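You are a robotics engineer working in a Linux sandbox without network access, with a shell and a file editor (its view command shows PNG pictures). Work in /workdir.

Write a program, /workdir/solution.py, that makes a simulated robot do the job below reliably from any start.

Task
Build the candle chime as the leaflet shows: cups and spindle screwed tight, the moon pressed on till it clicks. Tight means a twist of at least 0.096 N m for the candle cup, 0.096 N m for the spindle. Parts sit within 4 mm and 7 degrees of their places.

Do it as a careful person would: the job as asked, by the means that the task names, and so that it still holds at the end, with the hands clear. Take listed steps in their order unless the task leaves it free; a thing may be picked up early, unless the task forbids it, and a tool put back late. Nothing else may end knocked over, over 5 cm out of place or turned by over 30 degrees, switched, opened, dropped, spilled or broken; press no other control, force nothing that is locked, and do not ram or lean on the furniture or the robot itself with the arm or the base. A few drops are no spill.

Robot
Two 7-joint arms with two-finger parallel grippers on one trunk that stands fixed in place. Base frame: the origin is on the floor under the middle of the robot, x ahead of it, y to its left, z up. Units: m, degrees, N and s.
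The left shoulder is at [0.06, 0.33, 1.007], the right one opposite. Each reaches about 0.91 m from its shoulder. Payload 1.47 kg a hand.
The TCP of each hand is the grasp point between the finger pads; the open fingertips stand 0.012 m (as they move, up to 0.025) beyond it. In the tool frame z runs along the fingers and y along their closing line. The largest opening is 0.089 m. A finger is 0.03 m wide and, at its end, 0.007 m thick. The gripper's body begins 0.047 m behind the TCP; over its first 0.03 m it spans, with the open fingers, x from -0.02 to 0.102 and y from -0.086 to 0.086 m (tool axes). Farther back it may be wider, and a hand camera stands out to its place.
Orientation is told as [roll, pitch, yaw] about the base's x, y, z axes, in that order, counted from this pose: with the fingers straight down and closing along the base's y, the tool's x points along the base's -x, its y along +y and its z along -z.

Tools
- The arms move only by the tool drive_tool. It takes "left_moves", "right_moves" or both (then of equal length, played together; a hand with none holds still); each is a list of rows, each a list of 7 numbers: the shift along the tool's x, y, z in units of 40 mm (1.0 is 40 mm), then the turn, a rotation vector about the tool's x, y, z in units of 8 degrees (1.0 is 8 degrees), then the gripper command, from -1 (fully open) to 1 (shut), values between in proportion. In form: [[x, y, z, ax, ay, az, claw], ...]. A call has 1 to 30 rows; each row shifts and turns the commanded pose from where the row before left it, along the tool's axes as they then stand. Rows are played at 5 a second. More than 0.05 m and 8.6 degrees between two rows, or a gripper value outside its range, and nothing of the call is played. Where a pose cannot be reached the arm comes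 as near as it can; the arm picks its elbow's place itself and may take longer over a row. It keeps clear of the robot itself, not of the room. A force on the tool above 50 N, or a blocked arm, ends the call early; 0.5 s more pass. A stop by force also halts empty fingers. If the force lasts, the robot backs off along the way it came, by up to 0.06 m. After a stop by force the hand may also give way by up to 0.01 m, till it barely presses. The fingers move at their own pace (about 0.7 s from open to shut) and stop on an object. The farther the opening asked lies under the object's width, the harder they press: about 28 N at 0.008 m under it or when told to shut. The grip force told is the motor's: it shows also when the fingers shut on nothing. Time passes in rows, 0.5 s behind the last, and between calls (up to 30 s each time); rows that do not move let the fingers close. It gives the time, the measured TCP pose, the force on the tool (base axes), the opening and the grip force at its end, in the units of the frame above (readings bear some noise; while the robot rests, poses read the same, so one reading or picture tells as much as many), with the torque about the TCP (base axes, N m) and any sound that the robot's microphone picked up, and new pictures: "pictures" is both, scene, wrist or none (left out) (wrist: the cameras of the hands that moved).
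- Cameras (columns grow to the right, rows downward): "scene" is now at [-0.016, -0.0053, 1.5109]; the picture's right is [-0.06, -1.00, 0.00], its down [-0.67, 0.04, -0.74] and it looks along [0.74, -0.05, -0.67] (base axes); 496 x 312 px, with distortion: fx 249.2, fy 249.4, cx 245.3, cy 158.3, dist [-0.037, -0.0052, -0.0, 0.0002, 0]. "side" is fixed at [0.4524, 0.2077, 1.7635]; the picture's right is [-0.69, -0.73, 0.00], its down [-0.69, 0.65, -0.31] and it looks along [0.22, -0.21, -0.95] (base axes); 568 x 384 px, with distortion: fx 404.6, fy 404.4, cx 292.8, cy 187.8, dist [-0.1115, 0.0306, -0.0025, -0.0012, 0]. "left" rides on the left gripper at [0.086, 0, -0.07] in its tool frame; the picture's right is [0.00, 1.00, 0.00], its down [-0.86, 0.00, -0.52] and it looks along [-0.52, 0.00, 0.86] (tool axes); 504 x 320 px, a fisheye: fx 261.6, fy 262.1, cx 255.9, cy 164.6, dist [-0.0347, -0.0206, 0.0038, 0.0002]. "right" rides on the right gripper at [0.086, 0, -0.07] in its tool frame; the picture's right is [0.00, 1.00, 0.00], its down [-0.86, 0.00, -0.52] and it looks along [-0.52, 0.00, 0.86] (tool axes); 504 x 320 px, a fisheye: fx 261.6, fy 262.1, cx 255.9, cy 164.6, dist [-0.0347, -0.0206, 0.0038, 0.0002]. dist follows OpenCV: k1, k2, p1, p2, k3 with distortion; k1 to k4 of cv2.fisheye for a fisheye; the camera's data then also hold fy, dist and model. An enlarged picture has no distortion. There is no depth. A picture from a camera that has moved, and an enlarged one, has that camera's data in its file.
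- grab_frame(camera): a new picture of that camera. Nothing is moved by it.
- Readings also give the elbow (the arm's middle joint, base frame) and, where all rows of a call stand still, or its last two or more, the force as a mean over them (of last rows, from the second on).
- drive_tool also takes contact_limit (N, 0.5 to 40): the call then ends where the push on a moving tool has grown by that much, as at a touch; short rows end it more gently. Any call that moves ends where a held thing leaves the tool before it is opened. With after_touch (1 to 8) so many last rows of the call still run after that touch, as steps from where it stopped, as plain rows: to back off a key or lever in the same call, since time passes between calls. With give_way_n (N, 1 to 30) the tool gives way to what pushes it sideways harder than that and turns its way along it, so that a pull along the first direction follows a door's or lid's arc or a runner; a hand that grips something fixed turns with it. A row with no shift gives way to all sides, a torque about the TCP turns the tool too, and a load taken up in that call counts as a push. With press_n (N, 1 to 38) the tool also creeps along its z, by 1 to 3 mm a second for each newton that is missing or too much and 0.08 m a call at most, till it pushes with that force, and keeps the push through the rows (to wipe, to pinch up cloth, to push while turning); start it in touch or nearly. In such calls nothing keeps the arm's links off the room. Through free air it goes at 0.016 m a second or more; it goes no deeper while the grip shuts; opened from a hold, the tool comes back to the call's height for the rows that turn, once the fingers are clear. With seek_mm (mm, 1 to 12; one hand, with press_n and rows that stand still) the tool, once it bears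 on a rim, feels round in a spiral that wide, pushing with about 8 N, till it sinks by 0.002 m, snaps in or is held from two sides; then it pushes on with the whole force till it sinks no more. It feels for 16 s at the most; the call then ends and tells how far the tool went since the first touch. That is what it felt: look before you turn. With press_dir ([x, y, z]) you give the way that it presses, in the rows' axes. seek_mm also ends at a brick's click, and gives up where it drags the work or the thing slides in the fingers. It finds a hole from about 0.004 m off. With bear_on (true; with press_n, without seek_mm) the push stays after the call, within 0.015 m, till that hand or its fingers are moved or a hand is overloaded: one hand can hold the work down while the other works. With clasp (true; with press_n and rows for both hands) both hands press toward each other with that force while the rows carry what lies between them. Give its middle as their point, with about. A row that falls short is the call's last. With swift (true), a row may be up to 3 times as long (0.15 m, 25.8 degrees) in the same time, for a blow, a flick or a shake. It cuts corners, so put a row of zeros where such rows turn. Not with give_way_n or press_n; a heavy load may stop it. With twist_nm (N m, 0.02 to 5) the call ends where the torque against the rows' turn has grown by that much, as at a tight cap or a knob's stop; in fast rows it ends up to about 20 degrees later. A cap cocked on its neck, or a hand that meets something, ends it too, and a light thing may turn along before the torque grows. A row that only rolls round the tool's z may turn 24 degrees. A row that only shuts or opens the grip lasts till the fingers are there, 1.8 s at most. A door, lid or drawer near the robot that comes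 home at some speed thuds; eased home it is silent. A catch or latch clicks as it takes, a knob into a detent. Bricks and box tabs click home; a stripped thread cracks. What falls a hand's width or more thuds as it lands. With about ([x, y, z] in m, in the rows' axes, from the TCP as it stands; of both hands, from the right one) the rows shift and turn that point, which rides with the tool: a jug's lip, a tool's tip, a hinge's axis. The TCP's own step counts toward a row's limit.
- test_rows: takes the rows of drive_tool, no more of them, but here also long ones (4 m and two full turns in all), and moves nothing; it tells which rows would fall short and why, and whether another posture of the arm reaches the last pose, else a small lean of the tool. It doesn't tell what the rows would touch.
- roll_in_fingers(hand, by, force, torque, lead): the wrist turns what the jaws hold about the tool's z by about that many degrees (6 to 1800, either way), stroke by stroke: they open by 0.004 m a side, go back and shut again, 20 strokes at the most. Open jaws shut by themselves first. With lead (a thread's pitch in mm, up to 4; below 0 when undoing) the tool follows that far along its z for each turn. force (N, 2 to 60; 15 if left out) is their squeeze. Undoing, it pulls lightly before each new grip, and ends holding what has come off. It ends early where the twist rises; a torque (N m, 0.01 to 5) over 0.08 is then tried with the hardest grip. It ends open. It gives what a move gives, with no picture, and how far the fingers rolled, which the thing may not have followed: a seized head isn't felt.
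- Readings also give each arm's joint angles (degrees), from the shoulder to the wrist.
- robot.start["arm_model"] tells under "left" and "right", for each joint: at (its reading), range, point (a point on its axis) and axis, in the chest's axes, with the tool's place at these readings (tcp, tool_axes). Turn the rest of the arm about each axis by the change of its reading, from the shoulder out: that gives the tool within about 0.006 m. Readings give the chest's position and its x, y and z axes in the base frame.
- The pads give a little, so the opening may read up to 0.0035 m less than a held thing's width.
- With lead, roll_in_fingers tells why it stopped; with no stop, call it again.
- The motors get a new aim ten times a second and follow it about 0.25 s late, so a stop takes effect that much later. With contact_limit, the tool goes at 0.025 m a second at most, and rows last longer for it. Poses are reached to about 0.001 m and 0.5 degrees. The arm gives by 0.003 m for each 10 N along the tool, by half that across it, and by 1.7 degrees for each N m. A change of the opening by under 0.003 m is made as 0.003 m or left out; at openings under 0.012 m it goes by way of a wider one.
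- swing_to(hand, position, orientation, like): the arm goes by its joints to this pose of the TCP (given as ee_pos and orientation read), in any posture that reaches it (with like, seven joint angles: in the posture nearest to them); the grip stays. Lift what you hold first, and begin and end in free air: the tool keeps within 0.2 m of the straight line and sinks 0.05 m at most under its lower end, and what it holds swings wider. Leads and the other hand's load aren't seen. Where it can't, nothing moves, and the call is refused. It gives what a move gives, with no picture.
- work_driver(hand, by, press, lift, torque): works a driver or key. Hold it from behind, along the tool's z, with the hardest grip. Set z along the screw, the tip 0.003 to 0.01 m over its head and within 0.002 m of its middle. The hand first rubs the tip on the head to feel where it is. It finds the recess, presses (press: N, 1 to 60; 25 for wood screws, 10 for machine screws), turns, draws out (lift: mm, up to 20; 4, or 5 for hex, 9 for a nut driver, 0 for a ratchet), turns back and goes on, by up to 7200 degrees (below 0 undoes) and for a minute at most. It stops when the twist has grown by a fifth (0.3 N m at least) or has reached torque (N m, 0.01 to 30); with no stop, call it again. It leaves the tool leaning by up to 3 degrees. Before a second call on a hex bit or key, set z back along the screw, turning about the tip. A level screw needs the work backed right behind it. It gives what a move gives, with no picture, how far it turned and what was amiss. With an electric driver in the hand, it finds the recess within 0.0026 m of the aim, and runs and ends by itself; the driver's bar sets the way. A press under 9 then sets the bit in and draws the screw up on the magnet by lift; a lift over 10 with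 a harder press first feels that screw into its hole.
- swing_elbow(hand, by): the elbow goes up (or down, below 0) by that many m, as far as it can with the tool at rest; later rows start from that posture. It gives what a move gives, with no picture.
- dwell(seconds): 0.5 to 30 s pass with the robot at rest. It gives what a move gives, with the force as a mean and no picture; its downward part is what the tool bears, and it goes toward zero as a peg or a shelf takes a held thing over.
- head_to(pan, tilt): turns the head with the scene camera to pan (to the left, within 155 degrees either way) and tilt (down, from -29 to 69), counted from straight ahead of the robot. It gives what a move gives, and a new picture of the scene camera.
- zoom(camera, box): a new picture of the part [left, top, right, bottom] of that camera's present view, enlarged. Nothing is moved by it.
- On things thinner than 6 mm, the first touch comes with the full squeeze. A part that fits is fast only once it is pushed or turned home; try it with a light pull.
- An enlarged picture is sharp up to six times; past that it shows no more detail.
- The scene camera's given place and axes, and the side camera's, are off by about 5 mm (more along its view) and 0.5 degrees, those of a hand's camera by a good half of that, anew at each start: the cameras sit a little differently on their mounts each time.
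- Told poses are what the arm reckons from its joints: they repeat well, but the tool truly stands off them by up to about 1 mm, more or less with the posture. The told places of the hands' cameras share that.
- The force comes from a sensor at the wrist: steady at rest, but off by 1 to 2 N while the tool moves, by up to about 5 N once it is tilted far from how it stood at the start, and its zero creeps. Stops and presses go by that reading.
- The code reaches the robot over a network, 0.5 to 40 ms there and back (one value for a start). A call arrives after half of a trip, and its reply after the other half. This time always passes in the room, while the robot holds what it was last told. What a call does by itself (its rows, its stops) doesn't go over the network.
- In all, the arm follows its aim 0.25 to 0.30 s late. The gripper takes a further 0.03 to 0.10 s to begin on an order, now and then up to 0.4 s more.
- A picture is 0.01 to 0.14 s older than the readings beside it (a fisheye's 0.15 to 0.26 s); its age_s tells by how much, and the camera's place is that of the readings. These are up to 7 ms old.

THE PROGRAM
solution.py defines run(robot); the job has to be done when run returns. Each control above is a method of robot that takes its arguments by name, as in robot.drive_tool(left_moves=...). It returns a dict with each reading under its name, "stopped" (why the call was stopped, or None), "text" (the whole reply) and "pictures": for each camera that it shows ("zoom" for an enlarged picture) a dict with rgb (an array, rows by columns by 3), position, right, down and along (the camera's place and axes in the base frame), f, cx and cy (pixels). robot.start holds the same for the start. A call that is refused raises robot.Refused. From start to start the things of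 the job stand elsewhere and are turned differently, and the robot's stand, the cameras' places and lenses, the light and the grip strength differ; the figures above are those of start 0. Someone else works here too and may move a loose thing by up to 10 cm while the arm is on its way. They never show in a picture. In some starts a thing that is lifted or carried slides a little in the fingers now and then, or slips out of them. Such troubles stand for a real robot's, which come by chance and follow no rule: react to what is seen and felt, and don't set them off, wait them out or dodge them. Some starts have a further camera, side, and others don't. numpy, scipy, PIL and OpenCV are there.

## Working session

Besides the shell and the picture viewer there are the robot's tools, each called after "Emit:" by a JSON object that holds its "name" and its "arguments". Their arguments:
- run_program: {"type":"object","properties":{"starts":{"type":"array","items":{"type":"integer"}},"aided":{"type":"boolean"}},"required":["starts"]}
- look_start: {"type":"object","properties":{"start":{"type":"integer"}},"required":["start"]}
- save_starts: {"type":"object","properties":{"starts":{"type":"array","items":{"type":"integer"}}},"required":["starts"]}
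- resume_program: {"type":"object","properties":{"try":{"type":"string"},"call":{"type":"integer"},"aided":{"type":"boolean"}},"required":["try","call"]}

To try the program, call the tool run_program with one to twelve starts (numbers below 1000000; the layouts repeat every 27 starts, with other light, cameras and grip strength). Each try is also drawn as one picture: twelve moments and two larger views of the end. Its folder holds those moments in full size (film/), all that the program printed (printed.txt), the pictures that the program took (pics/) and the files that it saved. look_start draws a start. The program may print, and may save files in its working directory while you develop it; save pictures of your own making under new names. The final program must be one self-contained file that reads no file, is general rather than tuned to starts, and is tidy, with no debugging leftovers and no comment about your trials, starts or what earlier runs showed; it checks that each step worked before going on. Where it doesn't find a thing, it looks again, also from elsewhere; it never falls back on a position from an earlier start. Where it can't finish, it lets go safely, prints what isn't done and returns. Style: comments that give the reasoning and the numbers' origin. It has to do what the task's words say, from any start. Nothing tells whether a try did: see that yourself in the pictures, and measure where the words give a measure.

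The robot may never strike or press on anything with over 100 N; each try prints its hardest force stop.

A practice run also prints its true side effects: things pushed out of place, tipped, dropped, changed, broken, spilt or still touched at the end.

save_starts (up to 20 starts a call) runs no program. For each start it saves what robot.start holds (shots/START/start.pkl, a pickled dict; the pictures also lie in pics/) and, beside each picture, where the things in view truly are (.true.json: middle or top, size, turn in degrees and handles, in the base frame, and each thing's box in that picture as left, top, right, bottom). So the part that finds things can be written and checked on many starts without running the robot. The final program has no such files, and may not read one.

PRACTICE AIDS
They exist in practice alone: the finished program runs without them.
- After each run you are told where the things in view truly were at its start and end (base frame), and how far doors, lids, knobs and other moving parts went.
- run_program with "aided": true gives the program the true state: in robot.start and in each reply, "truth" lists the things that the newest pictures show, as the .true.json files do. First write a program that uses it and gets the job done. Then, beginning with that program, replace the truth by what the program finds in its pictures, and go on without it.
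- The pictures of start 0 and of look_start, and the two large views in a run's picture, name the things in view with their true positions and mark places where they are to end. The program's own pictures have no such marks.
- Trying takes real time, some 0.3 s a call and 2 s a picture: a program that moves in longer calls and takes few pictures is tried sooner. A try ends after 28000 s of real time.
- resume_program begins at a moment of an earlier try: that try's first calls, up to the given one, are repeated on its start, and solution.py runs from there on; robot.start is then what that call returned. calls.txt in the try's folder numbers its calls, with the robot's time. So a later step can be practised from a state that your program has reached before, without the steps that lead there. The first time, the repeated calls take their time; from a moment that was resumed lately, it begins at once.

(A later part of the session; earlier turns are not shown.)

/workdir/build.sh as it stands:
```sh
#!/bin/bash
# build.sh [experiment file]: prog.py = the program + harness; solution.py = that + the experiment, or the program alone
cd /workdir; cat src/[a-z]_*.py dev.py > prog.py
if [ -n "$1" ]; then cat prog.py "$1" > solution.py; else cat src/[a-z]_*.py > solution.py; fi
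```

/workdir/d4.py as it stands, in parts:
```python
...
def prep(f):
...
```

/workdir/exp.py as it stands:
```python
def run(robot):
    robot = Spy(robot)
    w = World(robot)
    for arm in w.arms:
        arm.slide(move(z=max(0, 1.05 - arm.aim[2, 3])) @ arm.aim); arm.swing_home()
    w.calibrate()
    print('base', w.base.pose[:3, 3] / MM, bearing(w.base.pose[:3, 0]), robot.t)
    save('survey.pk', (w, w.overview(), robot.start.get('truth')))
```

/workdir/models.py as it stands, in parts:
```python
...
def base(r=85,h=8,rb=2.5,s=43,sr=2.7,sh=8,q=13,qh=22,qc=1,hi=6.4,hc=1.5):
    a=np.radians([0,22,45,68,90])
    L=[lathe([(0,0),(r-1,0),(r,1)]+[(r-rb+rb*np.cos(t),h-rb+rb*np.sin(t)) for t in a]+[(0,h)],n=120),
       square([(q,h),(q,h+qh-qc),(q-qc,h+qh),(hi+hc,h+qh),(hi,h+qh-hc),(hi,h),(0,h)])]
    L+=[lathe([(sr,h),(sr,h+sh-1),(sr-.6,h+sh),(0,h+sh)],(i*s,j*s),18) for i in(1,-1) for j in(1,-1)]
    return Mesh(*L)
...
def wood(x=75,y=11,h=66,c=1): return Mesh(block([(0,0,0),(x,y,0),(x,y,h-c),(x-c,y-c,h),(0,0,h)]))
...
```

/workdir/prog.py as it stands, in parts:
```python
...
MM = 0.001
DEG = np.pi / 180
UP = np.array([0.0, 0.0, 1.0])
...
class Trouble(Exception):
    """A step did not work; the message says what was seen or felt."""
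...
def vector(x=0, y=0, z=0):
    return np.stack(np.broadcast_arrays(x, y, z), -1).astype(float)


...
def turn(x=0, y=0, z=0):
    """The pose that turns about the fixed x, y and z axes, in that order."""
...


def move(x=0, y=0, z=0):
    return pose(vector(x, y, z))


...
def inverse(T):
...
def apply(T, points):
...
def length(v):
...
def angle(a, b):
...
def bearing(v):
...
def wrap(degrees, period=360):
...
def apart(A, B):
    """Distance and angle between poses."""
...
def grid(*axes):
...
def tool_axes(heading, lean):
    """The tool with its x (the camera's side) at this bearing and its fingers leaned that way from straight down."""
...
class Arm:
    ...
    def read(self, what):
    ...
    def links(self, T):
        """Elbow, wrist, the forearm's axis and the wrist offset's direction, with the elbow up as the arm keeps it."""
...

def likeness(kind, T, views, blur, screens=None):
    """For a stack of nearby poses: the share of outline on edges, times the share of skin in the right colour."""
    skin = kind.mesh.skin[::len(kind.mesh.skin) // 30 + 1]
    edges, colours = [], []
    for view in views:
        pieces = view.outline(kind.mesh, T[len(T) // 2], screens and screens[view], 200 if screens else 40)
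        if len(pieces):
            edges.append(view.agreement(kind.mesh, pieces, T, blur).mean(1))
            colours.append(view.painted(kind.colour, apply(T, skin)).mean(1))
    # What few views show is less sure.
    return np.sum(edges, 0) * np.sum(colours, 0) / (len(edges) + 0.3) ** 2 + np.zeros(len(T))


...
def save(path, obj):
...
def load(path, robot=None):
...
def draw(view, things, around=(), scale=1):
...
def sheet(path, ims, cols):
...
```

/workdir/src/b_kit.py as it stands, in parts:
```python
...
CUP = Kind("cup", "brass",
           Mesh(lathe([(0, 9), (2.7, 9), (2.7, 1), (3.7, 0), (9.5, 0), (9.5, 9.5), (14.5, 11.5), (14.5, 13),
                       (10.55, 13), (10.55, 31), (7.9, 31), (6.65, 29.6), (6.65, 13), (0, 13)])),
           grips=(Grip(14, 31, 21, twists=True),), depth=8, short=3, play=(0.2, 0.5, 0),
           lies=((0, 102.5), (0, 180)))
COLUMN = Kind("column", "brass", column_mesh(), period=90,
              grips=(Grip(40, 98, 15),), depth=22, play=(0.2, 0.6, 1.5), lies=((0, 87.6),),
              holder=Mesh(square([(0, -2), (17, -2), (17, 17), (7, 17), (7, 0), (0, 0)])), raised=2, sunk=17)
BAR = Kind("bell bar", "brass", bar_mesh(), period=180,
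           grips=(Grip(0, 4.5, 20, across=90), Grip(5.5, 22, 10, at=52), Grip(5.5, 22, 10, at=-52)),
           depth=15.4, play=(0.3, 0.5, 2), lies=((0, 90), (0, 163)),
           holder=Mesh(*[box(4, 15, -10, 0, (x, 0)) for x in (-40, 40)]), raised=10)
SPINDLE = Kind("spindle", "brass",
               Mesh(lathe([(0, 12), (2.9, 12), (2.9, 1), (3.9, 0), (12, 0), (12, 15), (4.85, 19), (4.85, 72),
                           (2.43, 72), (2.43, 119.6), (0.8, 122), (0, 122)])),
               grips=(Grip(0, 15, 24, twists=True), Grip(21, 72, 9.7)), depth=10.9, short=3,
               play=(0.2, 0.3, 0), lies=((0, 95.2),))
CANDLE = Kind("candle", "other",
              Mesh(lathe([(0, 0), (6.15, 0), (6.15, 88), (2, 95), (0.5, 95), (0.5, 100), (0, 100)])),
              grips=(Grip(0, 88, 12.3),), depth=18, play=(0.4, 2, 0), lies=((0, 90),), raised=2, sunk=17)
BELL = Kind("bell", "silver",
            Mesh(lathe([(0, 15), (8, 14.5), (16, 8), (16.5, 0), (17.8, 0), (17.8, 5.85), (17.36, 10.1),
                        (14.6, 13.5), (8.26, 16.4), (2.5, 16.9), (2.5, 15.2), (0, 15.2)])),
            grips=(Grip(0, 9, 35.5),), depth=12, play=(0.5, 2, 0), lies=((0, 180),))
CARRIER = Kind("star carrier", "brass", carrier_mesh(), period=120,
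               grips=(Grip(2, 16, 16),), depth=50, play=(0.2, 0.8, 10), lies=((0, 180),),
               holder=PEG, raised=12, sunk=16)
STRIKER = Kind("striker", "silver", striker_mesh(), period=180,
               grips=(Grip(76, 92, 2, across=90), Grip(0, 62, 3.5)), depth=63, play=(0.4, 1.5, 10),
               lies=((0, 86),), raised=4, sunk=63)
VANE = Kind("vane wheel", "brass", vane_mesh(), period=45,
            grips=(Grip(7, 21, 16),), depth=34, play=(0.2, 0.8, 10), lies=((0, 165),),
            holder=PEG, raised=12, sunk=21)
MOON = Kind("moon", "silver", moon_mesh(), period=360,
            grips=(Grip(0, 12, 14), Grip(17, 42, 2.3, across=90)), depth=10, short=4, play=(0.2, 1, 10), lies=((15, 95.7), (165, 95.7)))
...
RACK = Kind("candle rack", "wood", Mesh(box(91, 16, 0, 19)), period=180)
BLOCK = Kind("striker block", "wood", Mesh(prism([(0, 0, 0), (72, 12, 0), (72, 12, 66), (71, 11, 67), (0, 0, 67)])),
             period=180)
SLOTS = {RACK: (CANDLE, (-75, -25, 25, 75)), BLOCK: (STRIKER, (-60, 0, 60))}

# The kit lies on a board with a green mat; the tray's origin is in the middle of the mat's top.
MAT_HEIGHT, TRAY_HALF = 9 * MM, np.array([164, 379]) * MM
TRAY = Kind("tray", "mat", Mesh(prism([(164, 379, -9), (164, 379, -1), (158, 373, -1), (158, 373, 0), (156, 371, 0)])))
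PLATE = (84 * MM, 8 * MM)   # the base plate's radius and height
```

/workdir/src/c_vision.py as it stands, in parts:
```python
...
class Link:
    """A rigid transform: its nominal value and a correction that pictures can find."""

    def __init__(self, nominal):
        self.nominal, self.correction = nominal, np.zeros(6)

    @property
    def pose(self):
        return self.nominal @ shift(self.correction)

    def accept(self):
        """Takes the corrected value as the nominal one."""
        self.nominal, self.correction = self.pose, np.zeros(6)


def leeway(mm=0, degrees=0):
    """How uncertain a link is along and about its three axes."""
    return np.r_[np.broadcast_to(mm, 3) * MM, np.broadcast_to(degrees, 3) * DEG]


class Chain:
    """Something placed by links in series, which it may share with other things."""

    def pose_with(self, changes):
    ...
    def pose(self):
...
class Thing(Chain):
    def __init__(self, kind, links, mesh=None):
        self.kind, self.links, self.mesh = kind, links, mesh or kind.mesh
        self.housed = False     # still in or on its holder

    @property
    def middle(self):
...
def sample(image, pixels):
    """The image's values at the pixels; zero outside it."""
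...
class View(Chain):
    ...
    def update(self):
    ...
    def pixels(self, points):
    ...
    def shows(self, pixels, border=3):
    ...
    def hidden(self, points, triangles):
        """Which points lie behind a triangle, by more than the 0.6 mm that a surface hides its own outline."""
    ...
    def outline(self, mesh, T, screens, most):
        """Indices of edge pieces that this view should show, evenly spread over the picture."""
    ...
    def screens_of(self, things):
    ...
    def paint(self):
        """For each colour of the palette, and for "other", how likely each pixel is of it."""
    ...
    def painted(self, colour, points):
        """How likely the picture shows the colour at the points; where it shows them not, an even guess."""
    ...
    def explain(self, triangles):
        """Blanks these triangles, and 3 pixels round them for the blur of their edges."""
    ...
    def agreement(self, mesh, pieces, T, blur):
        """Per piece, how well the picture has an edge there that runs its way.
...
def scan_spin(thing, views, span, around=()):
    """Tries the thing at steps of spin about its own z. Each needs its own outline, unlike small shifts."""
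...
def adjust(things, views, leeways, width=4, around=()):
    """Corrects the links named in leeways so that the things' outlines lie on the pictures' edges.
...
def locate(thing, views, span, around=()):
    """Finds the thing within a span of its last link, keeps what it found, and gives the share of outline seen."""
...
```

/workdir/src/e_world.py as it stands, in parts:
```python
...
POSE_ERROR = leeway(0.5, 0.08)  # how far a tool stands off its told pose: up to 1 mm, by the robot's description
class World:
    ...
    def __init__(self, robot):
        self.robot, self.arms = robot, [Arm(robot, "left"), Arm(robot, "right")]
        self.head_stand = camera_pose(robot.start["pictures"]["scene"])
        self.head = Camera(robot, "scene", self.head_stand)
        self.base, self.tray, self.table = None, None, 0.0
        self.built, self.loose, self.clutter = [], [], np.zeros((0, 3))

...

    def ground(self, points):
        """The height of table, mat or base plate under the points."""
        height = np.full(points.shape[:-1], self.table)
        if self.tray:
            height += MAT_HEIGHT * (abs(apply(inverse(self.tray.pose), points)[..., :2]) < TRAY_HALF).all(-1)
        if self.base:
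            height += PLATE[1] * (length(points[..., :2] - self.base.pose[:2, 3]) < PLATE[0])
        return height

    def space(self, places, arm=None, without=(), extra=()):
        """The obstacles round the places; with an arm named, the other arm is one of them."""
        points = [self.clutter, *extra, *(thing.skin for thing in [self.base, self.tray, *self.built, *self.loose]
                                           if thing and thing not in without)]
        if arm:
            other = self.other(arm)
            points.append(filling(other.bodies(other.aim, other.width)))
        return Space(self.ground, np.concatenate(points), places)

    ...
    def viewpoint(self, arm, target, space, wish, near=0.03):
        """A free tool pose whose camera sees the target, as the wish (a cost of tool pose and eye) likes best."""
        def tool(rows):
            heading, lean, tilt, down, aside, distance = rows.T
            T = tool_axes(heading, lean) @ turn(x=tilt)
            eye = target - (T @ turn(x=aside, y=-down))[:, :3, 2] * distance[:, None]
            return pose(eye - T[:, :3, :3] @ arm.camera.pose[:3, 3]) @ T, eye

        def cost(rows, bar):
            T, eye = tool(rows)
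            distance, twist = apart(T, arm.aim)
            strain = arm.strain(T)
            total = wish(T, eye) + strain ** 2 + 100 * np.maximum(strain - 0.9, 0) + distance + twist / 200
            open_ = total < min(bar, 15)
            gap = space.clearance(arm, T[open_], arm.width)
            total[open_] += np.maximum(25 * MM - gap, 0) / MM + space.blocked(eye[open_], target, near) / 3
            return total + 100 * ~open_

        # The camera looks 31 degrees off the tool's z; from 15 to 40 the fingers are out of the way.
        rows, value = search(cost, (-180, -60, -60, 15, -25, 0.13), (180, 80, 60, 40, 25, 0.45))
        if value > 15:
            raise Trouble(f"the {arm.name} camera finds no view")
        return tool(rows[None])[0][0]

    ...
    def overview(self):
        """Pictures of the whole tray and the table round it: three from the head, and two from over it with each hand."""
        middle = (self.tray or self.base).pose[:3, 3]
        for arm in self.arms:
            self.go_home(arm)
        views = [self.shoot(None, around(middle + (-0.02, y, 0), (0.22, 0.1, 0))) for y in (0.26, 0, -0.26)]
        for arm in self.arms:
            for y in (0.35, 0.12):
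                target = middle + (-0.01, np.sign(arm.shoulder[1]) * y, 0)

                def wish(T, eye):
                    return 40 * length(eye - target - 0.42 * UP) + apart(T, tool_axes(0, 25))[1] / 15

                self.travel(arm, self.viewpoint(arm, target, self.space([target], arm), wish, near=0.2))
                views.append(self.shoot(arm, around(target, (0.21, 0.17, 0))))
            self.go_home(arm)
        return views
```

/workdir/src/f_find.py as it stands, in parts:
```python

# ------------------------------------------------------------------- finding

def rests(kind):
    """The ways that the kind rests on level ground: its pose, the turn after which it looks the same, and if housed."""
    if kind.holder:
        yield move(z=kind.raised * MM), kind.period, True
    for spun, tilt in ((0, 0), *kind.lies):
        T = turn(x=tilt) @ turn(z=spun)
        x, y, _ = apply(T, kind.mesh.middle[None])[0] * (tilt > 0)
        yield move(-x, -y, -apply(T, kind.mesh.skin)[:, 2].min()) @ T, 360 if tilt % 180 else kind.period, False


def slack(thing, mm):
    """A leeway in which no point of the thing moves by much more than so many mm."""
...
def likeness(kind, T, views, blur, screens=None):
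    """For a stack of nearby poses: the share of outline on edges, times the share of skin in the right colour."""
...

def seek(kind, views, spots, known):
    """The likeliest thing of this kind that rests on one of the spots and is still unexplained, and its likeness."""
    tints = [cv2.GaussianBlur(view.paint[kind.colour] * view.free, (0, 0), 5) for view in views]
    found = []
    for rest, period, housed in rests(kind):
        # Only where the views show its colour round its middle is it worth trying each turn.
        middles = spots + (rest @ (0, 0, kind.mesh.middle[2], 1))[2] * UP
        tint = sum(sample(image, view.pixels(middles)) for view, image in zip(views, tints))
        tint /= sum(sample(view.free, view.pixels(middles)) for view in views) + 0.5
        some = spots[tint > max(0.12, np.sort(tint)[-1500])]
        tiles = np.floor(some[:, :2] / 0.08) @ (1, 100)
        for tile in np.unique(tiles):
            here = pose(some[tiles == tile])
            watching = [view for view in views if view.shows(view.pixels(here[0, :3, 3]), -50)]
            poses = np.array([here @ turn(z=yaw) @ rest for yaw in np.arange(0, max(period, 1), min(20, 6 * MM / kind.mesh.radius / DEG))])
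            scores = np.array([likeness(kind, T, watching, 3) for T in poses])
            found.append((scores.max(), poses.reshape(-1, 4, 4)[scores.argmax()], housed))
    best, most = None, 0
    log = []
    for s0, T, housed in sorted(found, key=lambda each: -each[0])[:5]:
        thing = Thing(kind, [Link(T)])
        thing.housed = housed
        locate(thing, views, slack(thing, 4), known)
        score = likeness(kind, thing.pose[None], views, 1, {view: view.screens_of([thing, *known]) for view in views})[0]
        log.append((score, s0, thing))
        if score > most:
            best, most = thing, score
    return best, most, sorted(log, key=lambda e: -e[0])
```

View /workdir/pics/m.png

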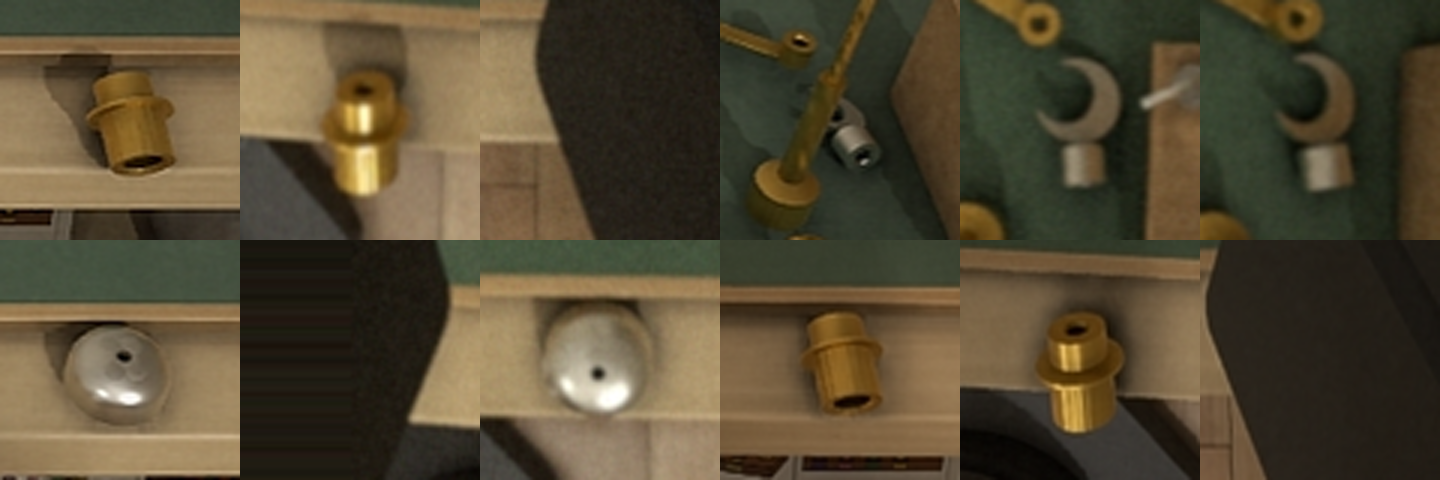

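```bash
cd /workdir; python - <<'EOF'
s=open('src/f_find.py').read()
a=s.index('def seek(')
s=s[:a]+'''def judge(thing, views, around):
    """The likeness of the thing as it stands, counting only what nothing hides."""
    return likeness(thing.kind, thing.pose[None], views, 1, {view: view.screens_of([thing, *around]) for view in views})[0]


def seek(kind, views, spots, around):
    """The likeliest thing of this kind that rests on one of the spots and is still unexplained; None if none is likely."""
    tints = [cv2.GaussianBlur(view.paint[kind.colour] * view.free, (0, 0), 5) for view in views]
    best, most = None, LIKELY
    for rest, period in rests(kind):
        # Only where the views show its colour round its middle is it worth trying each turn.
        middles = spots + (rest @ (0, 0, kind.mesh.middle[2], 1))[2] * UP
        tint = sum(sample(image, view.pixels(middles)) for view, image in zip(views, tints))
        tint /= sum(sample(view.free, view.pixels(middles)) for view in views) + 0.5
        some, found = spots[tint > max(0.12, np.sort(tint)[-1500])], []
        # Within a tile the outline is much the same from spot to spot.
        tiles = np.floor(some[:, :2] / 0.08) @ (1, 100)
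        yaws = np.arange(0, max(period, 1), min(20, 6 * MM / kind.mesh.radius / DEG))
        for tile in np.unique(tiles):
            poses = pose(some[tiles == tile]) @ turn(z=yaws[:, None]) @ rest
            watching = [view for view in views if view.shows(view.pixels(poses[0, 0, :3, 3]), -50)]
            scores = np.array([likeness(kind, T, watching, 3) for T in poses])
            found.append((scores.max(), poses.reshape(-1, 4, 4)[scores.argmax()]))
        for _, T in sorted(found, key=lambda each: -each[0])[:4]:
            thing = Thing(kind, [Link(T)])
            locate(thing, views, slack(thing, 4), around)
            score = judge(thing, views, around)
            if score > most:
                best, most = thing, score
        if most > SURE:
            break
    if best: best.score = most
    return best
'''
s=s.replace('''def rests(kind):
    """The ways that the kind rests on level ground: its pose, the turn after which it looks the same, and if housed."""
    if kind.holder:
        yield move(z=kind.raised * MM), kind.period, True
    for spun, tilt in ((0, 0), *kind.lies):''','''# In pictures from afar a part has a likeness of 0.15 to 0.6, by what hides it; the best false match about 0.1.
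LIKELY, SURE = 0.1, 0.3


def rests(kind):
    """The ways that the kind rests on level ground: its pose, and the turn after which that looks the same."""
    if kind.holder:
        yield move(z=kind.raised * MM), kind.period
    for spun, tilt in ((0, 0), *kind.lies):''').replace("kind.period, False","kind.period")
import os
os.remove('src/f_find.py')
open('src/c_vision.py','a').write(s.replace('''

# ------------------------------------------------------------------- finding
''','''

# ------------------------------------------------------------------- finding
''',1))

s=open('src/c_vision.py').read()
s=s.replace("""        self.housed = False     # still in or on its holder
""","""        self.stand = None       # the wooden holder that it is still in or on
""")
open('src/c_vision.py','w').write(s)

s=open('src/b_kit.py').read()
s=s.replace('''SLOTS = {RACK: (CANDLE, (-75, -25, 25, 75)), BLOCK: (STRIKER, (-60, 0, 60))}
''','''SLOTS = {BLOCK: (STRIKER, (-60, 0, 60)), RACK: (CANDLE, (-75, -25, 25, 75))}

# How many there are of each; in the order of the search, large before small, since a small part fits into a large one.
COUNTS = {VANE: 1, CARRIER: 1, BAR: 1, COLUMN: 1, SPINDLE: 1, CANDLE: 4, STRIKER: 3, CUP: 4, BELL: 2, MOON: 1}
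''')
open('src/b_kit.py','w').write(s)

s=open('src/e_world.py').read()
s=s.replace("self.built, self.loose, self.clutter = [], [], np.zeros((0, 3))","self.built, self.loose, self.stands, self.clutter = [], [], [], np.zeros((0, 3))")
s=s.replace('''    def ground(self, points):
        """The height of table, mat or base plate under the points."""
        height = np.full(points.shape[:-1], self.table)
        if self.tray:
            height += MAT_HEIGHT * (abs(apply(inverse(self.tray.pose), points)[..., :2]) < TRAY_HALF).all(-1)
''','''    @property
    def things(self):
        return [thing for thing in (self.base, *self.built, *self.stands, *self.loose) if thing]

    def ground(self, points):
        """The height of table, mat or base plate under the points.

        The leaflet stands behind the tray and walls may stand beside it: there the ground counts as rising steeply.
        """
        height = np.full(points.shape[:-1], self.table)
        if self.tray:
            beyond = abs(apply(inverse(self.tray.pose), points)[..., :2]) - TRAY_HALF
            height += MAT_HEIGHT * (beyond < 0).all(-1)
            behind = (beyond[..., 0] - 0.03) * (points[..., 0] > self.tray.pose[0, 3])
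            beside = np.minimum(beyond[..., 1] - 0.2, abs(points[..., 1]) - 0.52)
            height += 7 * np.maximum(behind, 0) + 20 * np.maximum(beside, 0)
''')
s=s.replace('''        points = [self.clutter, *extra, *(thing.skin for thing in [self.base, self.tray, *self.built, *self.loose]
                                           if thing and thing not in without)]''','''        points = [self.clutter, *extra, *(thing.skin for thing in [self.tray, *self.things] if thing and thing not in without)]''')
s=s.replace("(180, 80, 60, 40, 25, 0.45))","(180, 80, 60, 40, 25, 0.5))")
s=s.replace("15, -25, 0.13)","12, -25, 0.13)").replace("from 15 to 40","from 12 to 40")
s=s.replace('''                target = middle + (-0.01, np.sign(arm.shoulder[1]) * y, 0)

                def wish(T, eye):
                    return 40 * length(eye - target - 0.42 * UP) + apart(T, tool_axes(0, 25))[1] / 15
''','''                target = middle + (-0.01, np.sign(arm.shoulder[1]) * y, 0)

                # From this height and lean the table's depth just fits between the fingers and the picture's top.
                def wish(T, eye):
                    return 40 * length(eye - target - 0.48 * UP) + apart(T, tool_axes(0, 18))[1] / 8
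''')
s+='''
    def spots(self, step):
        """Places on the ground where a part may lie: the tray, and a hand's width round it."""
        x, y = TRAY_HALF
        spots = apply(self.tray.pose, vector(*grid(np.arange(-x - 0.06, x + 0.02, step), np.arange(-y - 0.12, y + 0.12, step)).T))
        spots[:, 2] = self.ground(spots)
        return spots

    def find_tray(self, views):
        """Finds the tray under the base. With it, learns the head camera's mount and how each camera sees the colours."""
        by_hands = [view for view in views if self.head.mount not in view.links]
        tray = Thing(TRAY, [Link(pose(self.base.pose[:3, 3]))])
        if locate(tray, by_hands, leeway((120, 120, 0), (0, 0, 5)), [self.base]) < 0.4:
            raise Trouble("the tray is not to be seen")
        adjust([tray, self.base], views, {tray.links[0]: leeway((3, 3, 0), (0, 0, 0.5)), self.head.mount: leeway(10, 1),
                                          **{view.links[0]: POSE_ERROR for view in by_hands}}, width=8)
        self.tray, spots = tray, None
        spots = self.spots(0.01)
        for camera in (self.head, *(arm.camera for arm in self.arms)):
            for name, height in (("table", 0), ("mat", MAT_HEIGHT), ("brass", MAT_HEIGHT + PLATE[1])):
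                points = spots[abs(spots[:, 2] - self.table - height) < MM]
                camera.palette[name] = np.median(np.concatenate([sample(view.chroma, view.pixels(points))[view.shows(view.pixels(points))]
                                                                 for view in views if camera.mount in view.links]), 0)
            # Measured against the brass, so that a colour cast drops out.
            camera.palette.update(silver=camera.palette["brass"] - (0.19, 0.58), wood=camera.palette["brass"] - (0.02, 0.38))

    def take_stock(self, views):
        """Finds all that is not built in or held."""
        spots, held = self.spots(0.004), [arm.load for arm in self.arms if arm.load]
        self.loose = []

        def found(thing, among):
            among.append(thing)
            for view in views:
                view.explain(thing.triangles)

        for view in views:
            view.explain(view.screens_of([self.base, *self.built, *held]))
        self.stands = [stand for stand in self.stands if stand.kind not in SLOTS and stand.empty]
        for kind, (held_kind, slots) in SLOTS.items():
            stand = seek(kind, views, spots[spots[:, 2] > self.table], self.things)
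            if stand is None:
                raise Trouble(f"the {kind.name} is not to be seen")
            for x in slots:
                thing = Thing(held_kind, [Link(stand.pose @ move(x * MM, 0, held_kind.raised * MM))])
                thing.stand = stand
                if held_kind.period:
                    scan_spin(thing, views, held_kind.period / 2, [stand])
                thing.score = judge(thing, views, [stand, *self.things])
                if thing.score > LIKELY / 2:
                    found(thing, self.loose)
            found(stand, self.stands)
        for kind, count in COUNTS.items():
            for _ in range(count - sum(thing.kind is kind for thing in (*self.built, *self.loose, *held))):
                thing = seek(kind, views, spots, self.things)
                if thing is None:
                    break
                found(thing, self.loose)
                T = thing.pose
                if kind.holder and angle(T[:3, 2], UP) < 20 and T[2, 3] - self.ground(T[None, :3, 3])[0] > (kind.raised - 4) * MM:
                    thing.stand = Thing(None, [Link(T)], kind.holder)
                    found(thing.stand, self.stands)

        # What is left that is neither table nor mat, such as a cloth, counts as a heap 60 mm high.
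        spots = self.spots(0.008) + 0.025 * UP
        plain = sum(sum(view.painted(colour, spots) - 0.4 for colour in ("table", "wood", "mat")) + 0.2 * sample(view.free, view.pixels(spots)) for view in views)
        spots = spots[(plain < 0) & (spots[:, 0] > self.tray.pose[0, 3] - TRAY_HALF[0])]
        self.clutter = np.concatenate([spots + height * UP for height in (-0.015, 0, 0.015, 0.03)])

    def survey(self):
        views = self.overview()
        if self.tray is None:
            self.find_tray(views)
        self.take_stock(views)
'''
open('src/e_world.py','w').write(s)
EOF
grep -n "def painted" -A5 src/c_vision.py
```

```text
153:    def painted(self, colour, points):
154-        """How likely the picture shows the colour at the points; where it shows them not, an even guess."""
155-        pixels = self.pixels(points)
156-        return 0.4 + sample(self.free, pixels) * (sample(self.paint[colour], pixels) - 0.4)
157-
158-    @cached_property
```

```bash
cd /workdir; python - <<'EOF'
s=open('src/e_world.py').read()
s=s.replace("np.arange(-y - 0.12, y + 0.12, step)","np.arange(-y - 0.16, y + 0.16, step)").replace("and a hand's width round it","and the table in front and beside")
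s=s.replace("        self.tray, spots = tray, None\n","        self.tray = tray\n")
s=s.replace('''        self.loose = []

        def found''','''        occupied = [thing.stand for thing in self.loose]
        self.loose, self.stands = [], [stand for stand in self.stands if stand.kind not in SLOTS and stand not in occupied]

        def found''')
s=s.replace('''view.screens_of([self.base, *self.built, *held]))
        self.stands = [stand for stand in self.stands if stand.kind not in SLOTS and stand.empty]
''','''view.screens_of([*self.things, *held]))
''')
a=s.index("        plain = sum("); b=s.index("        self.clutter = np.concatenate([spots")
s=s[:a]+'''        pixels = [view.pixels(spots) for view in views]
        seen = sum(sample(view.free, p) for view, p in zip(views, pixels))
        odd = sum(sample(view.free * (1 - view.paint["table"] - view.paint["wood"] - view.paint["mat"]), p) for view, p in zip(views, pixels))
        spots = spots[(odd > np.maximum(1.5, 0.7 * seen)) & (spots[:, 0] > self.tray.pose[0, 3] - TRAY_HALF[0])]
'''+s[b:]
open('src/e_world.py','w').write(s)
EOF
./build.sh exp.py
cat > d6.py <<'EOF'
from prog import *
import glob,time,sys
for f in sys.argv[1:]:
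    w,views,tr=load(f+'/survey.pk'); t0=time.time(); w.stands=[]
    for c,vs in zip((w.head,*[a.camera for a in w.arms]),(views[:3],views[3:5],views[5:])):
        c.palette={}
        for v in vs: v.palette=c.palette
    w.find_tray(views); w.take_stock(views)
    out=''
    for t in w.loose:
        nm={'cup':'cup','bell':'dome','candle':'chime candle','striker':'striker','column':'column','bell bar':'bar','vane wheel':'vane'}.get(t.kind.name)
        err=min([length((t.middle-x['centre'])[:2]) for x in tr if nm and nm in x['name']]+[1])/MM
        out+=' %s%s %.2f'%(t.kind.name[:4],'H' if t.stand else '',t.score)+(' t%d'%a if (a:=angle(t.pose[:3,2],UP))>4 else '')+(' e%d'%err if err>2 and nm else '')+(' y%d'%wrap(bearing(t.pose[:3,0]),180) if t.kind is STRIKER else '')+(' (%d %d)'%tuple(t.middle[:2]/MM) if t.kind is MOON else '')+','
    print(f[5:],round(time.time()-t0),'s',len(w.loose),[round(s.score,2) for s in w.stands[:2]],'clutter',len(w.clutter)//4,(abs(w.clutter[:,1]-w.tray.pose[1,3])<.42).sum()//4,out,flush=True)
    save(f+'/world.pk',w)
EOF
ls -d runs/016* runs/017* | xargs -n 8 -P 2 env OMP_NUM_THREADS=1 python d6.py
```

```text
016_start36 46 s 19 [np.float64(0.31), np.float64(0.31)] clutter 266 0  striH 0.05 e2 y79, striH 0.05 e2 y-82, striH 0.08 e2 y-60, candH 0.28, candH 0.29, candH 0.31, candH 0.30, vaneH 0.55, starH 0.51, bellH 0.43, coluH 0.18, spin 0.47, cup 0.53, cup 0.52 e63, cup 0.48, cup 0.37 e2, bell 0.44 t4, bell 0.20 e5, moon 0.25 t94 (551 -398),
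016_start27 50 s 18 [np.float64(0.3), np.float64(0.33)] clutter 264 0  striH 0.13 e58 y-61, striH 0.09 y-79, candH 0.29, candH 0.34, candH 0.37, candH 0.35, vaneH 0.54, starH 0.53, bellH 0.42, coluH 0.22, spin 0.42, cup 0.54, cup 0.43, cup 0.41, cup 0.35, bell 0.40 t5, bell 0.30 t4, moon 0.47 t95 (641 -248),
016_start38 41 s 19 [np.float64(0.31), np.float64(0.31)] clutter 263 0  striH 0.12 y-60, striH 0.09 y-82, striH 0.06 y75, candH 0.26, candH 0.30, candH 0.34, candH 0.33, vaneH 0.53, starH 0.51, bellH 0.44, coluH 0.22, spin 0.40, cup 0.42, cup 0.41, cup 0.35 e201, cup 0.35, bell 0.41 t4, bell 0.39 t5, moon 0.26 t4 (787 -369),
016_start28 49 s 18 [np.float64(0.29), np.float64(0.31)] clutter 265 0  striH 0.08 y-82, striH 0.09 y-57, candH 0.26, candH 0.32, candH 0.33, candH 0.33, vaneH 0.52, starH 0.51, bellH 0.41, coluH 0.21, spin 0.40, cup 0.47, cup 0.49, cup 0.47, cup 0.47 e130, bell 0.35 t7, bell 0.24 t21, moon 0.25 (787 -369),
016_start39 50 s 19 [np.float64(0.3), np.float64(0.33)] clutter 263 0  striH 0.07 y-82, striH 0.10 y-57, candH 0.31, candH 0.32, candH 0.35, candH 0.32, vaneH 0.55, starH 0.53, bellH 0.43, coluH 0.24, spin 0.42, stri 0.14 t4 e544 y8, cup 0.50, cup 0.37, cup 0.32, cup 0.19 t12 e193, bell 0.33 t8, bell 0.31 t26 e2, moon 0.30 t93 (759 -324),
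016_start29 41 s 19 [np.float64(0.34), np.float64(0.33)] clutter 263 0  striH 0.12 y-57, striH 0.10 y-82, striH 0.07 y75, candH 0.23, candH 0.34, candH 0.32, candH 0.36, vaneH 0.56, starH 0.52, bellH 0.43, coluH 0.24, spin 0.43, cup 0.56 e102, cup 0.53, cup 0.48, cup 0.37, bell 0.25 t4, bell 0.23 t10 e3, moon 0.46 t92 (578 -279),
016_start40 53 s 18 [np.float64(0.29), np.float64(0.3)] clutter 263 0  striH 0.06 y-82, striH 0.08 y-57, candH 0.27, candH 0.30, candH 0.32, candH 0.31, vaneH 0.55, starH 0.50, bellH 0.42, coluH 0.19, spin 0.42, cup 0.40, cup 0.40, cup 0.34, cup 0.16 t96 e98, bell 0.32 e3, bell 0.22 e2, moon 0.16 t95 (693 -433),
016_start31 53 s 19 [np.float64(0.33), np.float64(0.32)] clutter 267 2  striH 0.09 y-86, striH 0.08 y-57, candH 0.26, candH 0.30, candH 0.30, candH 0.33, vaneH 0.51, starH 0.52, bellH 0.42, coluH 0.21, spin 0.43, stri 0.12 t5 e589 y-17, cup 0.55, cup 0.46 e164, cup 0.34, cup 0.35, bell 0.35 t8, bell 0.17 t8, moon 0.25 t93 (748 -369),
017_start54 50 s 18 [np.float64(0.33), np.float64(0.33)] clutter 262 0  striH 0.07 y-82, striH 0.09 y-61, candH 0.18, candH 0.30, candH 0.32, candH 0.34, vaneH 0.52, starH 0.52, bellH 0.43, coluH 0.21, spin 0.41, cup 0.53 e223, cup 0.41, cup 0.36, cup 0.34, bell 0.40 t4, bell 0.30 e2, moon 0.47 t93 (642 -247),
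016_start32 50 s 18 [np.float64(0.29), np.float64(0.33)] clutter 262 0  striH 0.07 y-86, striH 0.09 y-53, candH 0.21, candH 0.33, candH 0.34, candH 0.33, vaneH 0.54, starH 0.53, bellH 0.42, coluH 0.22, spin 0.43, cup 0.56, cup 0.50, cup 0.48 e199, cup 0.36, bell 0.40, bell 0.24 t11 e3, moon 0.31 t94 (738 -358),
016_start33 51 s 19 [np.float64(0.32), np.float64(0.31)] clutter 263 0  striH 0.12 e59 y-61, striH 0.10 y-82, candH 0.25, candH 0.17, candH 0.31, candH 0.34, vaneH 0.55, starH 0.53, bellH 0.43, coluH 0.23, spin 0.42, stri 0.11 t88 e99 y0, cup 0.54, cup 0.48, cup 0.48, cup 0.41, bell 0.33 t5, bell 0.11 e2, moon 0.21 t4 (787 -370),
017_start55 55 s 18 [np.float64(0.32), np.float64(0.31)] clutter 265 0  striH 0.12 y-64, striH 0.08 y-82, candH 0.21, candH 0.30, candH 0.31, candH 0.29, vaneH 0.51, starH 0.54, bellH 0.44, coluH 0.22, spin 0.43, cup 0.56, cup 0.51 e131, cup 0.45, cup 0.42, bell 0.40 t5, bell 0.27 t22, moon 0.26 t4 (786 -370),
016_start34 51 s 18 [np.float64(0.29), np.float64(0.32)] clutter 264 0  striH 0.13 y-64, striH 0.06 y89, candH 0.33, candH 0.32, candH 0.34, candH 0.34, vaneH 0.53, starH 0.49, bellH 0.42, coluH 0.25, spin 0.38, cup 0.49, cup 0.48 e111, cup 0.40, cup 0.36, bell 0.38 t7, bell 0.20 t175, moon 0.28 (786 -319),
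017_start59 51 s 18 [np.float64(0.31), np.float64(0.32)] clutter 263 0  striH 0.06 y89, striH 0.07 y-57, candH 0.26, candH 0.31, candH 0.33, candH 0.34, vaneH 0.53, starH 0.52, bellH 0.44, coluH 0.22, spin 0.41, cup 0.52, cup 0.50, cup 0.43 e199, cup 0.37, bell 0.33 t8, bell 0.22 t5 e3, moon 0.25 t93 (736 -359),
017_start63 43 s 19 [np.float64(0.31), np.float64(0.26)] clutter 268 0  striH 0.07 y79, striH 0.07 y-79, striH 0.09 y-61, candH 0.26, candH 0.31, candH 0.26, candH 0.31, vaneH 0.54, starH 0.51, bellH 0.42, coluH 0.19, spin 0.45, cup 0.52, cup 0.52 e62, cup 0.46, cup 0.37 e2, bell 0.44, bell 0.21 t14, moon 0.24 t94 (550 -398),
016_start35 51 s 19 [np.float64(0.32), np.float64(0.31)] clutter 298 34  striH 0.07 y-82, striH 0.11 e60 y-61, candH 0.34, candH 0.34, candH 0.34, candH 0.31, vaneH 0.54, starH 0.51, bellH 0.44, coluH 0.20, spin 0.45, stri 0.18 t4 e417 y-44, cup 0.57, cup 0.52, cup 0.48, cup 0.44, bell 0.35, bell 0.24 e3, moon 0.34 t95 (654 -359),
```

```bash
cd /workdir; python - <<'EOF'
s=open('src/c_vision.py').read()
a=s.index('def likeness('); b=s.index('def seek(')
s=s[:a]+'''def likeness(kind, T, views, blur=1, around=None):
    """For a stack of nearby poses: the share of outline on edges, times the share of skin in the right colour.

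    Given the things around, only what they and the thing itself leave in sight counts; else it is a quick guess.
    """
    mesh, middle, edges, colours = kind.mesh, T[len(T) // 2], [], []
    for view in views:
        skin, screens = mesh.skin[::len(mesh.skin) // (30 if around is None else 200) + 1], None
        if around is not None:
            screens = np.concatenate([view.screens_of(around), apply(middle, mesh.triangles)])
            skin = skin[~view.hidden(apply(middle, skin), screens)]
        pieces = view.outline(mesh, middle, screens, 40 if around is None else 200)
        if len(pieces) and len(skin):
            edges.append(view.agreement(mesh, pieces, T, blur).mean(1))
            colours.append(view.painted(kind.colour, apply(T, skin)).mean(1))
    # What few views show is less sure.
    return np.sum(edges, 0) * np.sum(colours, 0) / (len(edges) + 0.3) ** 2 + np.zeros(len(T))


'''+s[b:]
s=s.replace("score = judge(thing, views, around)","score = likeness(kind, thing.pose[None], views, around=around)[0] * (0.8 if rest[2, 2] < -0.9 else 1)")
open('src/c_vision.py','w').write(s)
s=open('src/e_world.py').read()
s=s.replace("thing.score = judge(thing, views, [stand, *self.things])","thing.score = likeness(held_kind, thing.pose[None], views, around=[stand, *self.things])[0]; print('slot', round(thing.score,2), likeness(held_kind, (move(.03)@thing.pose)[None], views, around=[stand, *self.things]))")
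open('src/e_world.py','w').write(s)
s=open('src/b_kit.py').read()
s=s.replace("""depth=12, play=(0.5, 2, 0), lies=((0, 180),))""","""depth=27.2, play=(0.5, 2, 0), lies=((0, 20), (0, 180)))""")
open('src/b_kit.py','w').write(s)
EOF
./build.sh exp.py; echo runs/016_start33 runs/016_start34 runs/016_start35 runs/017_start59 | xargs -n 2 -P 2 env OMP_NUM_THREADS=1 python d6.py | tr '\n' ' ' | sed 's/01[67]_/\n&/g'
cat > d5.py <<'EOF'
from d4 import *
ims=[]
for f in ('runs/016_start33','runs/017_start59'):
  w,views,tr,spots=prep(f)
  b=Thing(BLOCK,[Link(move(.642,-.375,.749))])
  T=[b]+[Thing(STRIKER,[Link(move(x,-.375,.753)@turn(z=a))]) for x,a in ((.582,-105),(.642,-85),(.702,-65))]
  for v in (views[2],views[5]):
        c=v.pixels(np.array((.642,-.375,.82))); im=draw(v,T,scale=4); ims.append(cv2.getRectSubPix(im,(400,760),tuple(c*4)))
sheet('pics/m.png',ims,4)
EOF
python d5.py
```

```text
slot 0.04 [-0.] slot 0.07 [-0.] slot 0.09 [0.] slot 0.37 [-0.] slot 0.34 [-0.01] slot 0.36 [-0.] slot 0.34 [0.] 
016_start35 54 s 19 [np.float64(0.3), np.float64(0.31)] clutter 298 34  striH 0.07 y-82, striH 0.09 e60 y-57, candH 0.37, candH 0.34, candH 0.36, candH 0.34, vaneH 0.54, starH 0.50, bellH 0.42, coluH 0.19, spin 0.43, stri 0.18 t6 e418 y-26, cup 0.56, cup 0.52, cup 0.48, cup 0.44, bell 0.34, bell 0.24 t35, moon 0.35 t95 (654 -359), slot 0.08 [-0.] slot 0.09 [0.] slot 0.04 [0.] slot 0.28 [0.03] slot 0.18 [0.01] slot 0.33 [0.01] slot 0.37 [0.] 
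016_start33 55 s 19 [np.float64(0.32), np.float64(0.32)] clutter 263 0  striH 0.08 e59 y-61, striH 0.09 y-82, candH 0.28, candH 0.18, candH 0.33, candH 0.37, vaneH 0.54, starH 0.52, bellH 0.42, coluH 0.22, spin 0.41, stri 0.11 t87 e99 y0, cup 0.53, cup 0.47, cup 0.47, cup 0.42, bell 0.32 t5 e2, bell 0.11 e3, moon 0.20 t4 (786 -370), slot 0.1 [-0.] slot 0.05 [0.] slot 0.04 [0.] slot 0.36 [0.] slot 0.33 [-0.] slot 0.36 [0.] slot 0.37 [0.01] 
016_start34 60 s 18 [np.float64(0.29), np.float64(0.34)] clutter 264 0  striH 0.10 y-64, striH 0.05 y-86, candH 0.36, candH 0.33, candH 0.36, candH 0.37, vaneH 0.53, starH 0.48, bellH 0.40, coluH 0.25, spin 0.38, cup 0.48, cup 0.46 e111, cup 0.39, cup 0.35, bell 0.36 t7, bell 0.26 t19, moon 0.26 (786 -319), slot 0.07 [-0.01] slot 0.07 [-0.] slot 0.04 [-0.] slot 0.29 [0.01] slot 0.32 [0.01] slot 0.35 [0.01] slot 0.37 [0.] 
017_start59 62 s 18 [np.float64(0.3), np.float64(0.32)] clutter 263 0  striH 0.07 y-57, striH 0.07 y-86, candH 0.29, candH 0.32, candH 0.35, candH 0.37, vaneH 0.53, starH 0.51, bellH 0.43, coluH 0.21, spin 0.40, cup 0.50, cup 0.49, cup 0.42 e199, cup 0.37, bell 0.33 t8, bell 0.24 t20, moon 0.23 t94 (736 -359), 
```

View /workdir/pics/m.png

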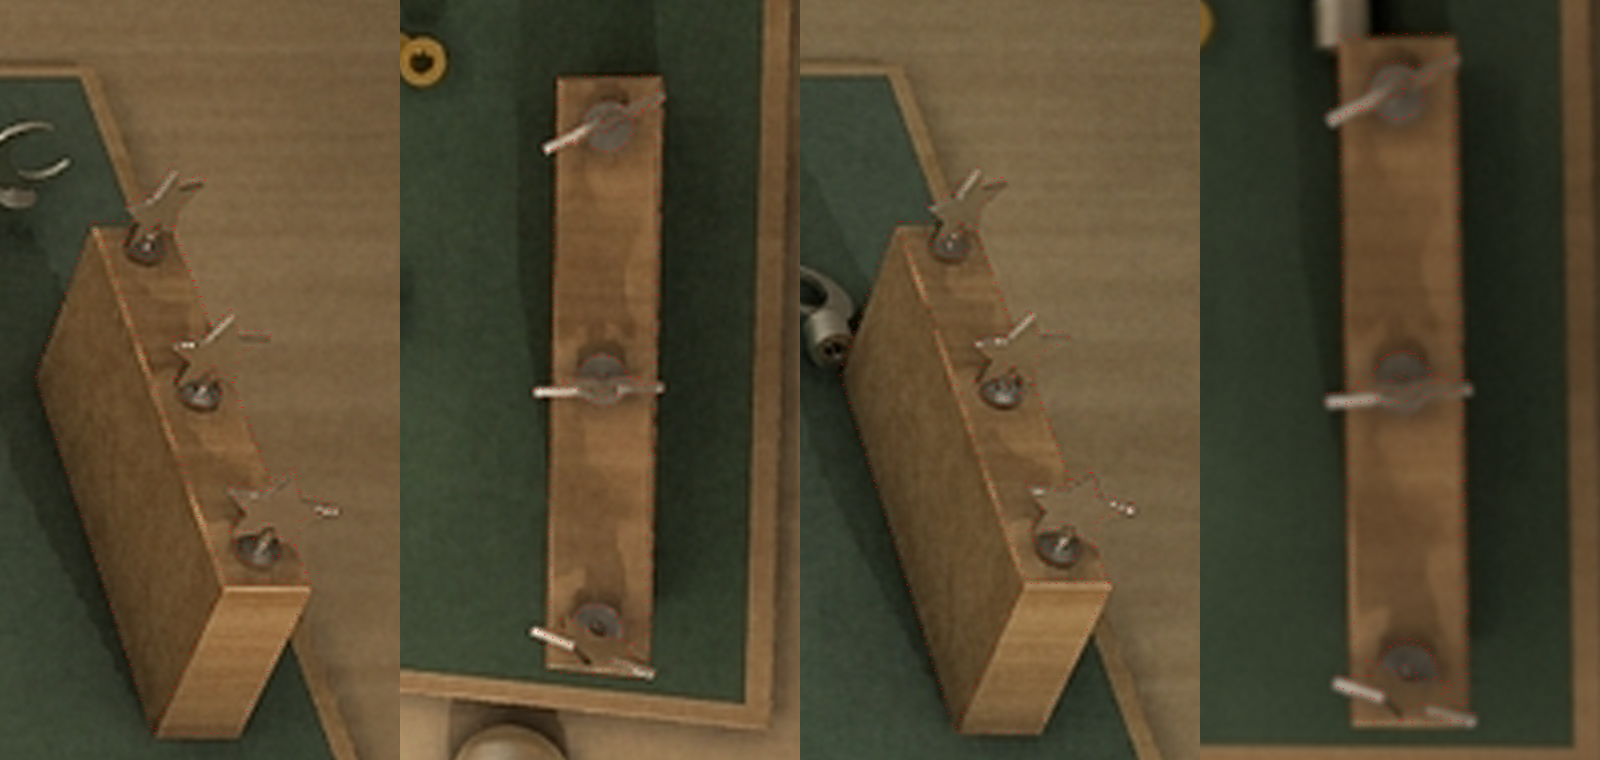

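```bash
cd /workdir; python - <<'EOF'
s=open('src/e_world.py').read()
a=s.index("                thing.score = likeness(held_kind"); b=s.index("                    found(thing, self.loose)\n            found(stand")
s=s[:a]+'''                # By its outline alone, since the stars mirror the wood.
                thing.score = adjust([thing], views, {thing.links[0]: slack(thing, 1)}, 2, [stand, *self.things])[0][0]
                e = Thing(held_kind, [Link(move(.03)@thing.pose)]); scan_spin(e, views, held_kind.period / 2, [stand]); print('slot', round(thing.score,2), adjust([e], views, {e.links[0]: slack(thing, 1)}, 2, [stand, *self.things])[0][0].round(2))
                if thing.score > 0.28:
'''+s[b:]
open('src/e_world.py','w').write(s)
EOF
./build.sh exp.py; echo runs/016_start33 runs/016_start34 runs/016_start35 runs/017_start59 | xargs -n 2 -P 2 env OMP_NUM_THREADS=1 python d6.py | tr '\n' ' ' | sed 's/01[67]_/\n&/g'; python - <<'EOF'
from prog import *
w=load('runs/016_start35/world.pk'); c=w.clutter[:len(w.clutter)//4]; c=c[abs(c[:,1]-w.tray.pose[1,3])<.42]; print(c.min(0),c.max(0),[(t.kind.name,t.middle.round(3)) for t in w.loose if t.kind in (CUP,BELL)])
EOF
```

```text
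slot 0.61 0.22 slot 0.62 0.19 slot 0.61 0.15 slot 0.75 0.25 slot 0.75 0.36 slot 0.76 0.4 slot 0.76 0.19 
016_start35 45 s 19 [np.float64(0.3), np.float64(0.31)] clutter 300 36  striH 0.61 y77, striH 0.62 y-83, striH 0.61 e60 y-58, candH 0.75, candH 0.75, candH 0.76, candH 0.76, vaneH 0.54, starH 0.50, bellH 0.42, coluH 0.19, spin 0.43, cup 0.55, cup 0.52, cup 0.48, cup 0.44, bell 0.35, bell 0.24 t35, moon 0.34 t95 (654 -359), slot 0.66 0.19 slot 0.68 0.23 slot 0.64 0.25 slot 0.75 0.4 slot 0.75 0.36 slot 0.79 0.3 slot 0.76 0.29 
016_start33 48 s 19 [np.float64(0.32), np.float64(0.32)] clutter 263 0  striH 0.66 e60 y-62, striH 0.68 y-83, striH 0.64 y74, candH 0.75, candH 0.75, candH 0.79, candH 0.76, vaneH 0.54, starH 0.52, bellH 0.42, coluH 0.22, spin 0.41, cup 0.53, cup 0.47, cup 0.47, cup 0.41, bell 0.32 t6, bell 0.21 t4 e3, moon 0.20 t4 (786 -370), slot 0.62 0.32 slot 0.62 0.19 slot 0.63 0.27 slot 0.76 0.38 slot 0.75 0.32 slot 0.78 0.3 slot 0.77 0.26 
017_start59 52 s 19 [np.float64(0.3), np.float64(0.32)] clutter 263 0  striH 0.62 y-62, striH 0.62 y-86, striH 0.63 y72, candH 0.76, candH 0.75, candH 0.78, candH 0.77, vaneH 0.53, starH 0.51, bellH 0.42, coluH 0.20, spin 0.40, cup 0.51, cup 0.49, cup 0.42 e199, cup 0.36, bell 0.32 t8, bell 0.24 t20, moon 0.24 t94 (736 -359), slot 0.62 0.18 slot 0.6 0.25 slot 0.6 0.24 slot 0.75 0.43 slot 0.77 0.43 slot 0.78 0.36 slot 0.76 0.27 
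016_start34 52 s 19 [np.float64(0.29), np.float64(0.34)] clutter 264 0  striH 0.62 y-62, striH 0.60 y-83, striH 0.60 y74, candH 0.75, candH 0.77, candH 0.78, candH 0.76, vaneH 0.53, starH 0.48, bellH 0.40, coluH 0.24, spin 0.38, cup 0.48, cup 0.46 e111, cup 0.39, cup 0.35, bell 0.37 t7, bell 0.22 t32 e6, moon 0.27 (785 -319), [ 0.88 -0.3   0.75] [ 0.88 -0.02  0.75] [('cup', array([0.69, 0.05, 0.76])), ('cup', array([ 0.68, -0.28,  0.76])), ('cup', array([ 0.6 , -0.38,  0.76])), ('cup', array([0.73, 0.27, 0.75])), ('bell', array([ 0.72, -0.01,  0.76])), ('bell', array([ 0.53, -0.37,  0.75]))]
```

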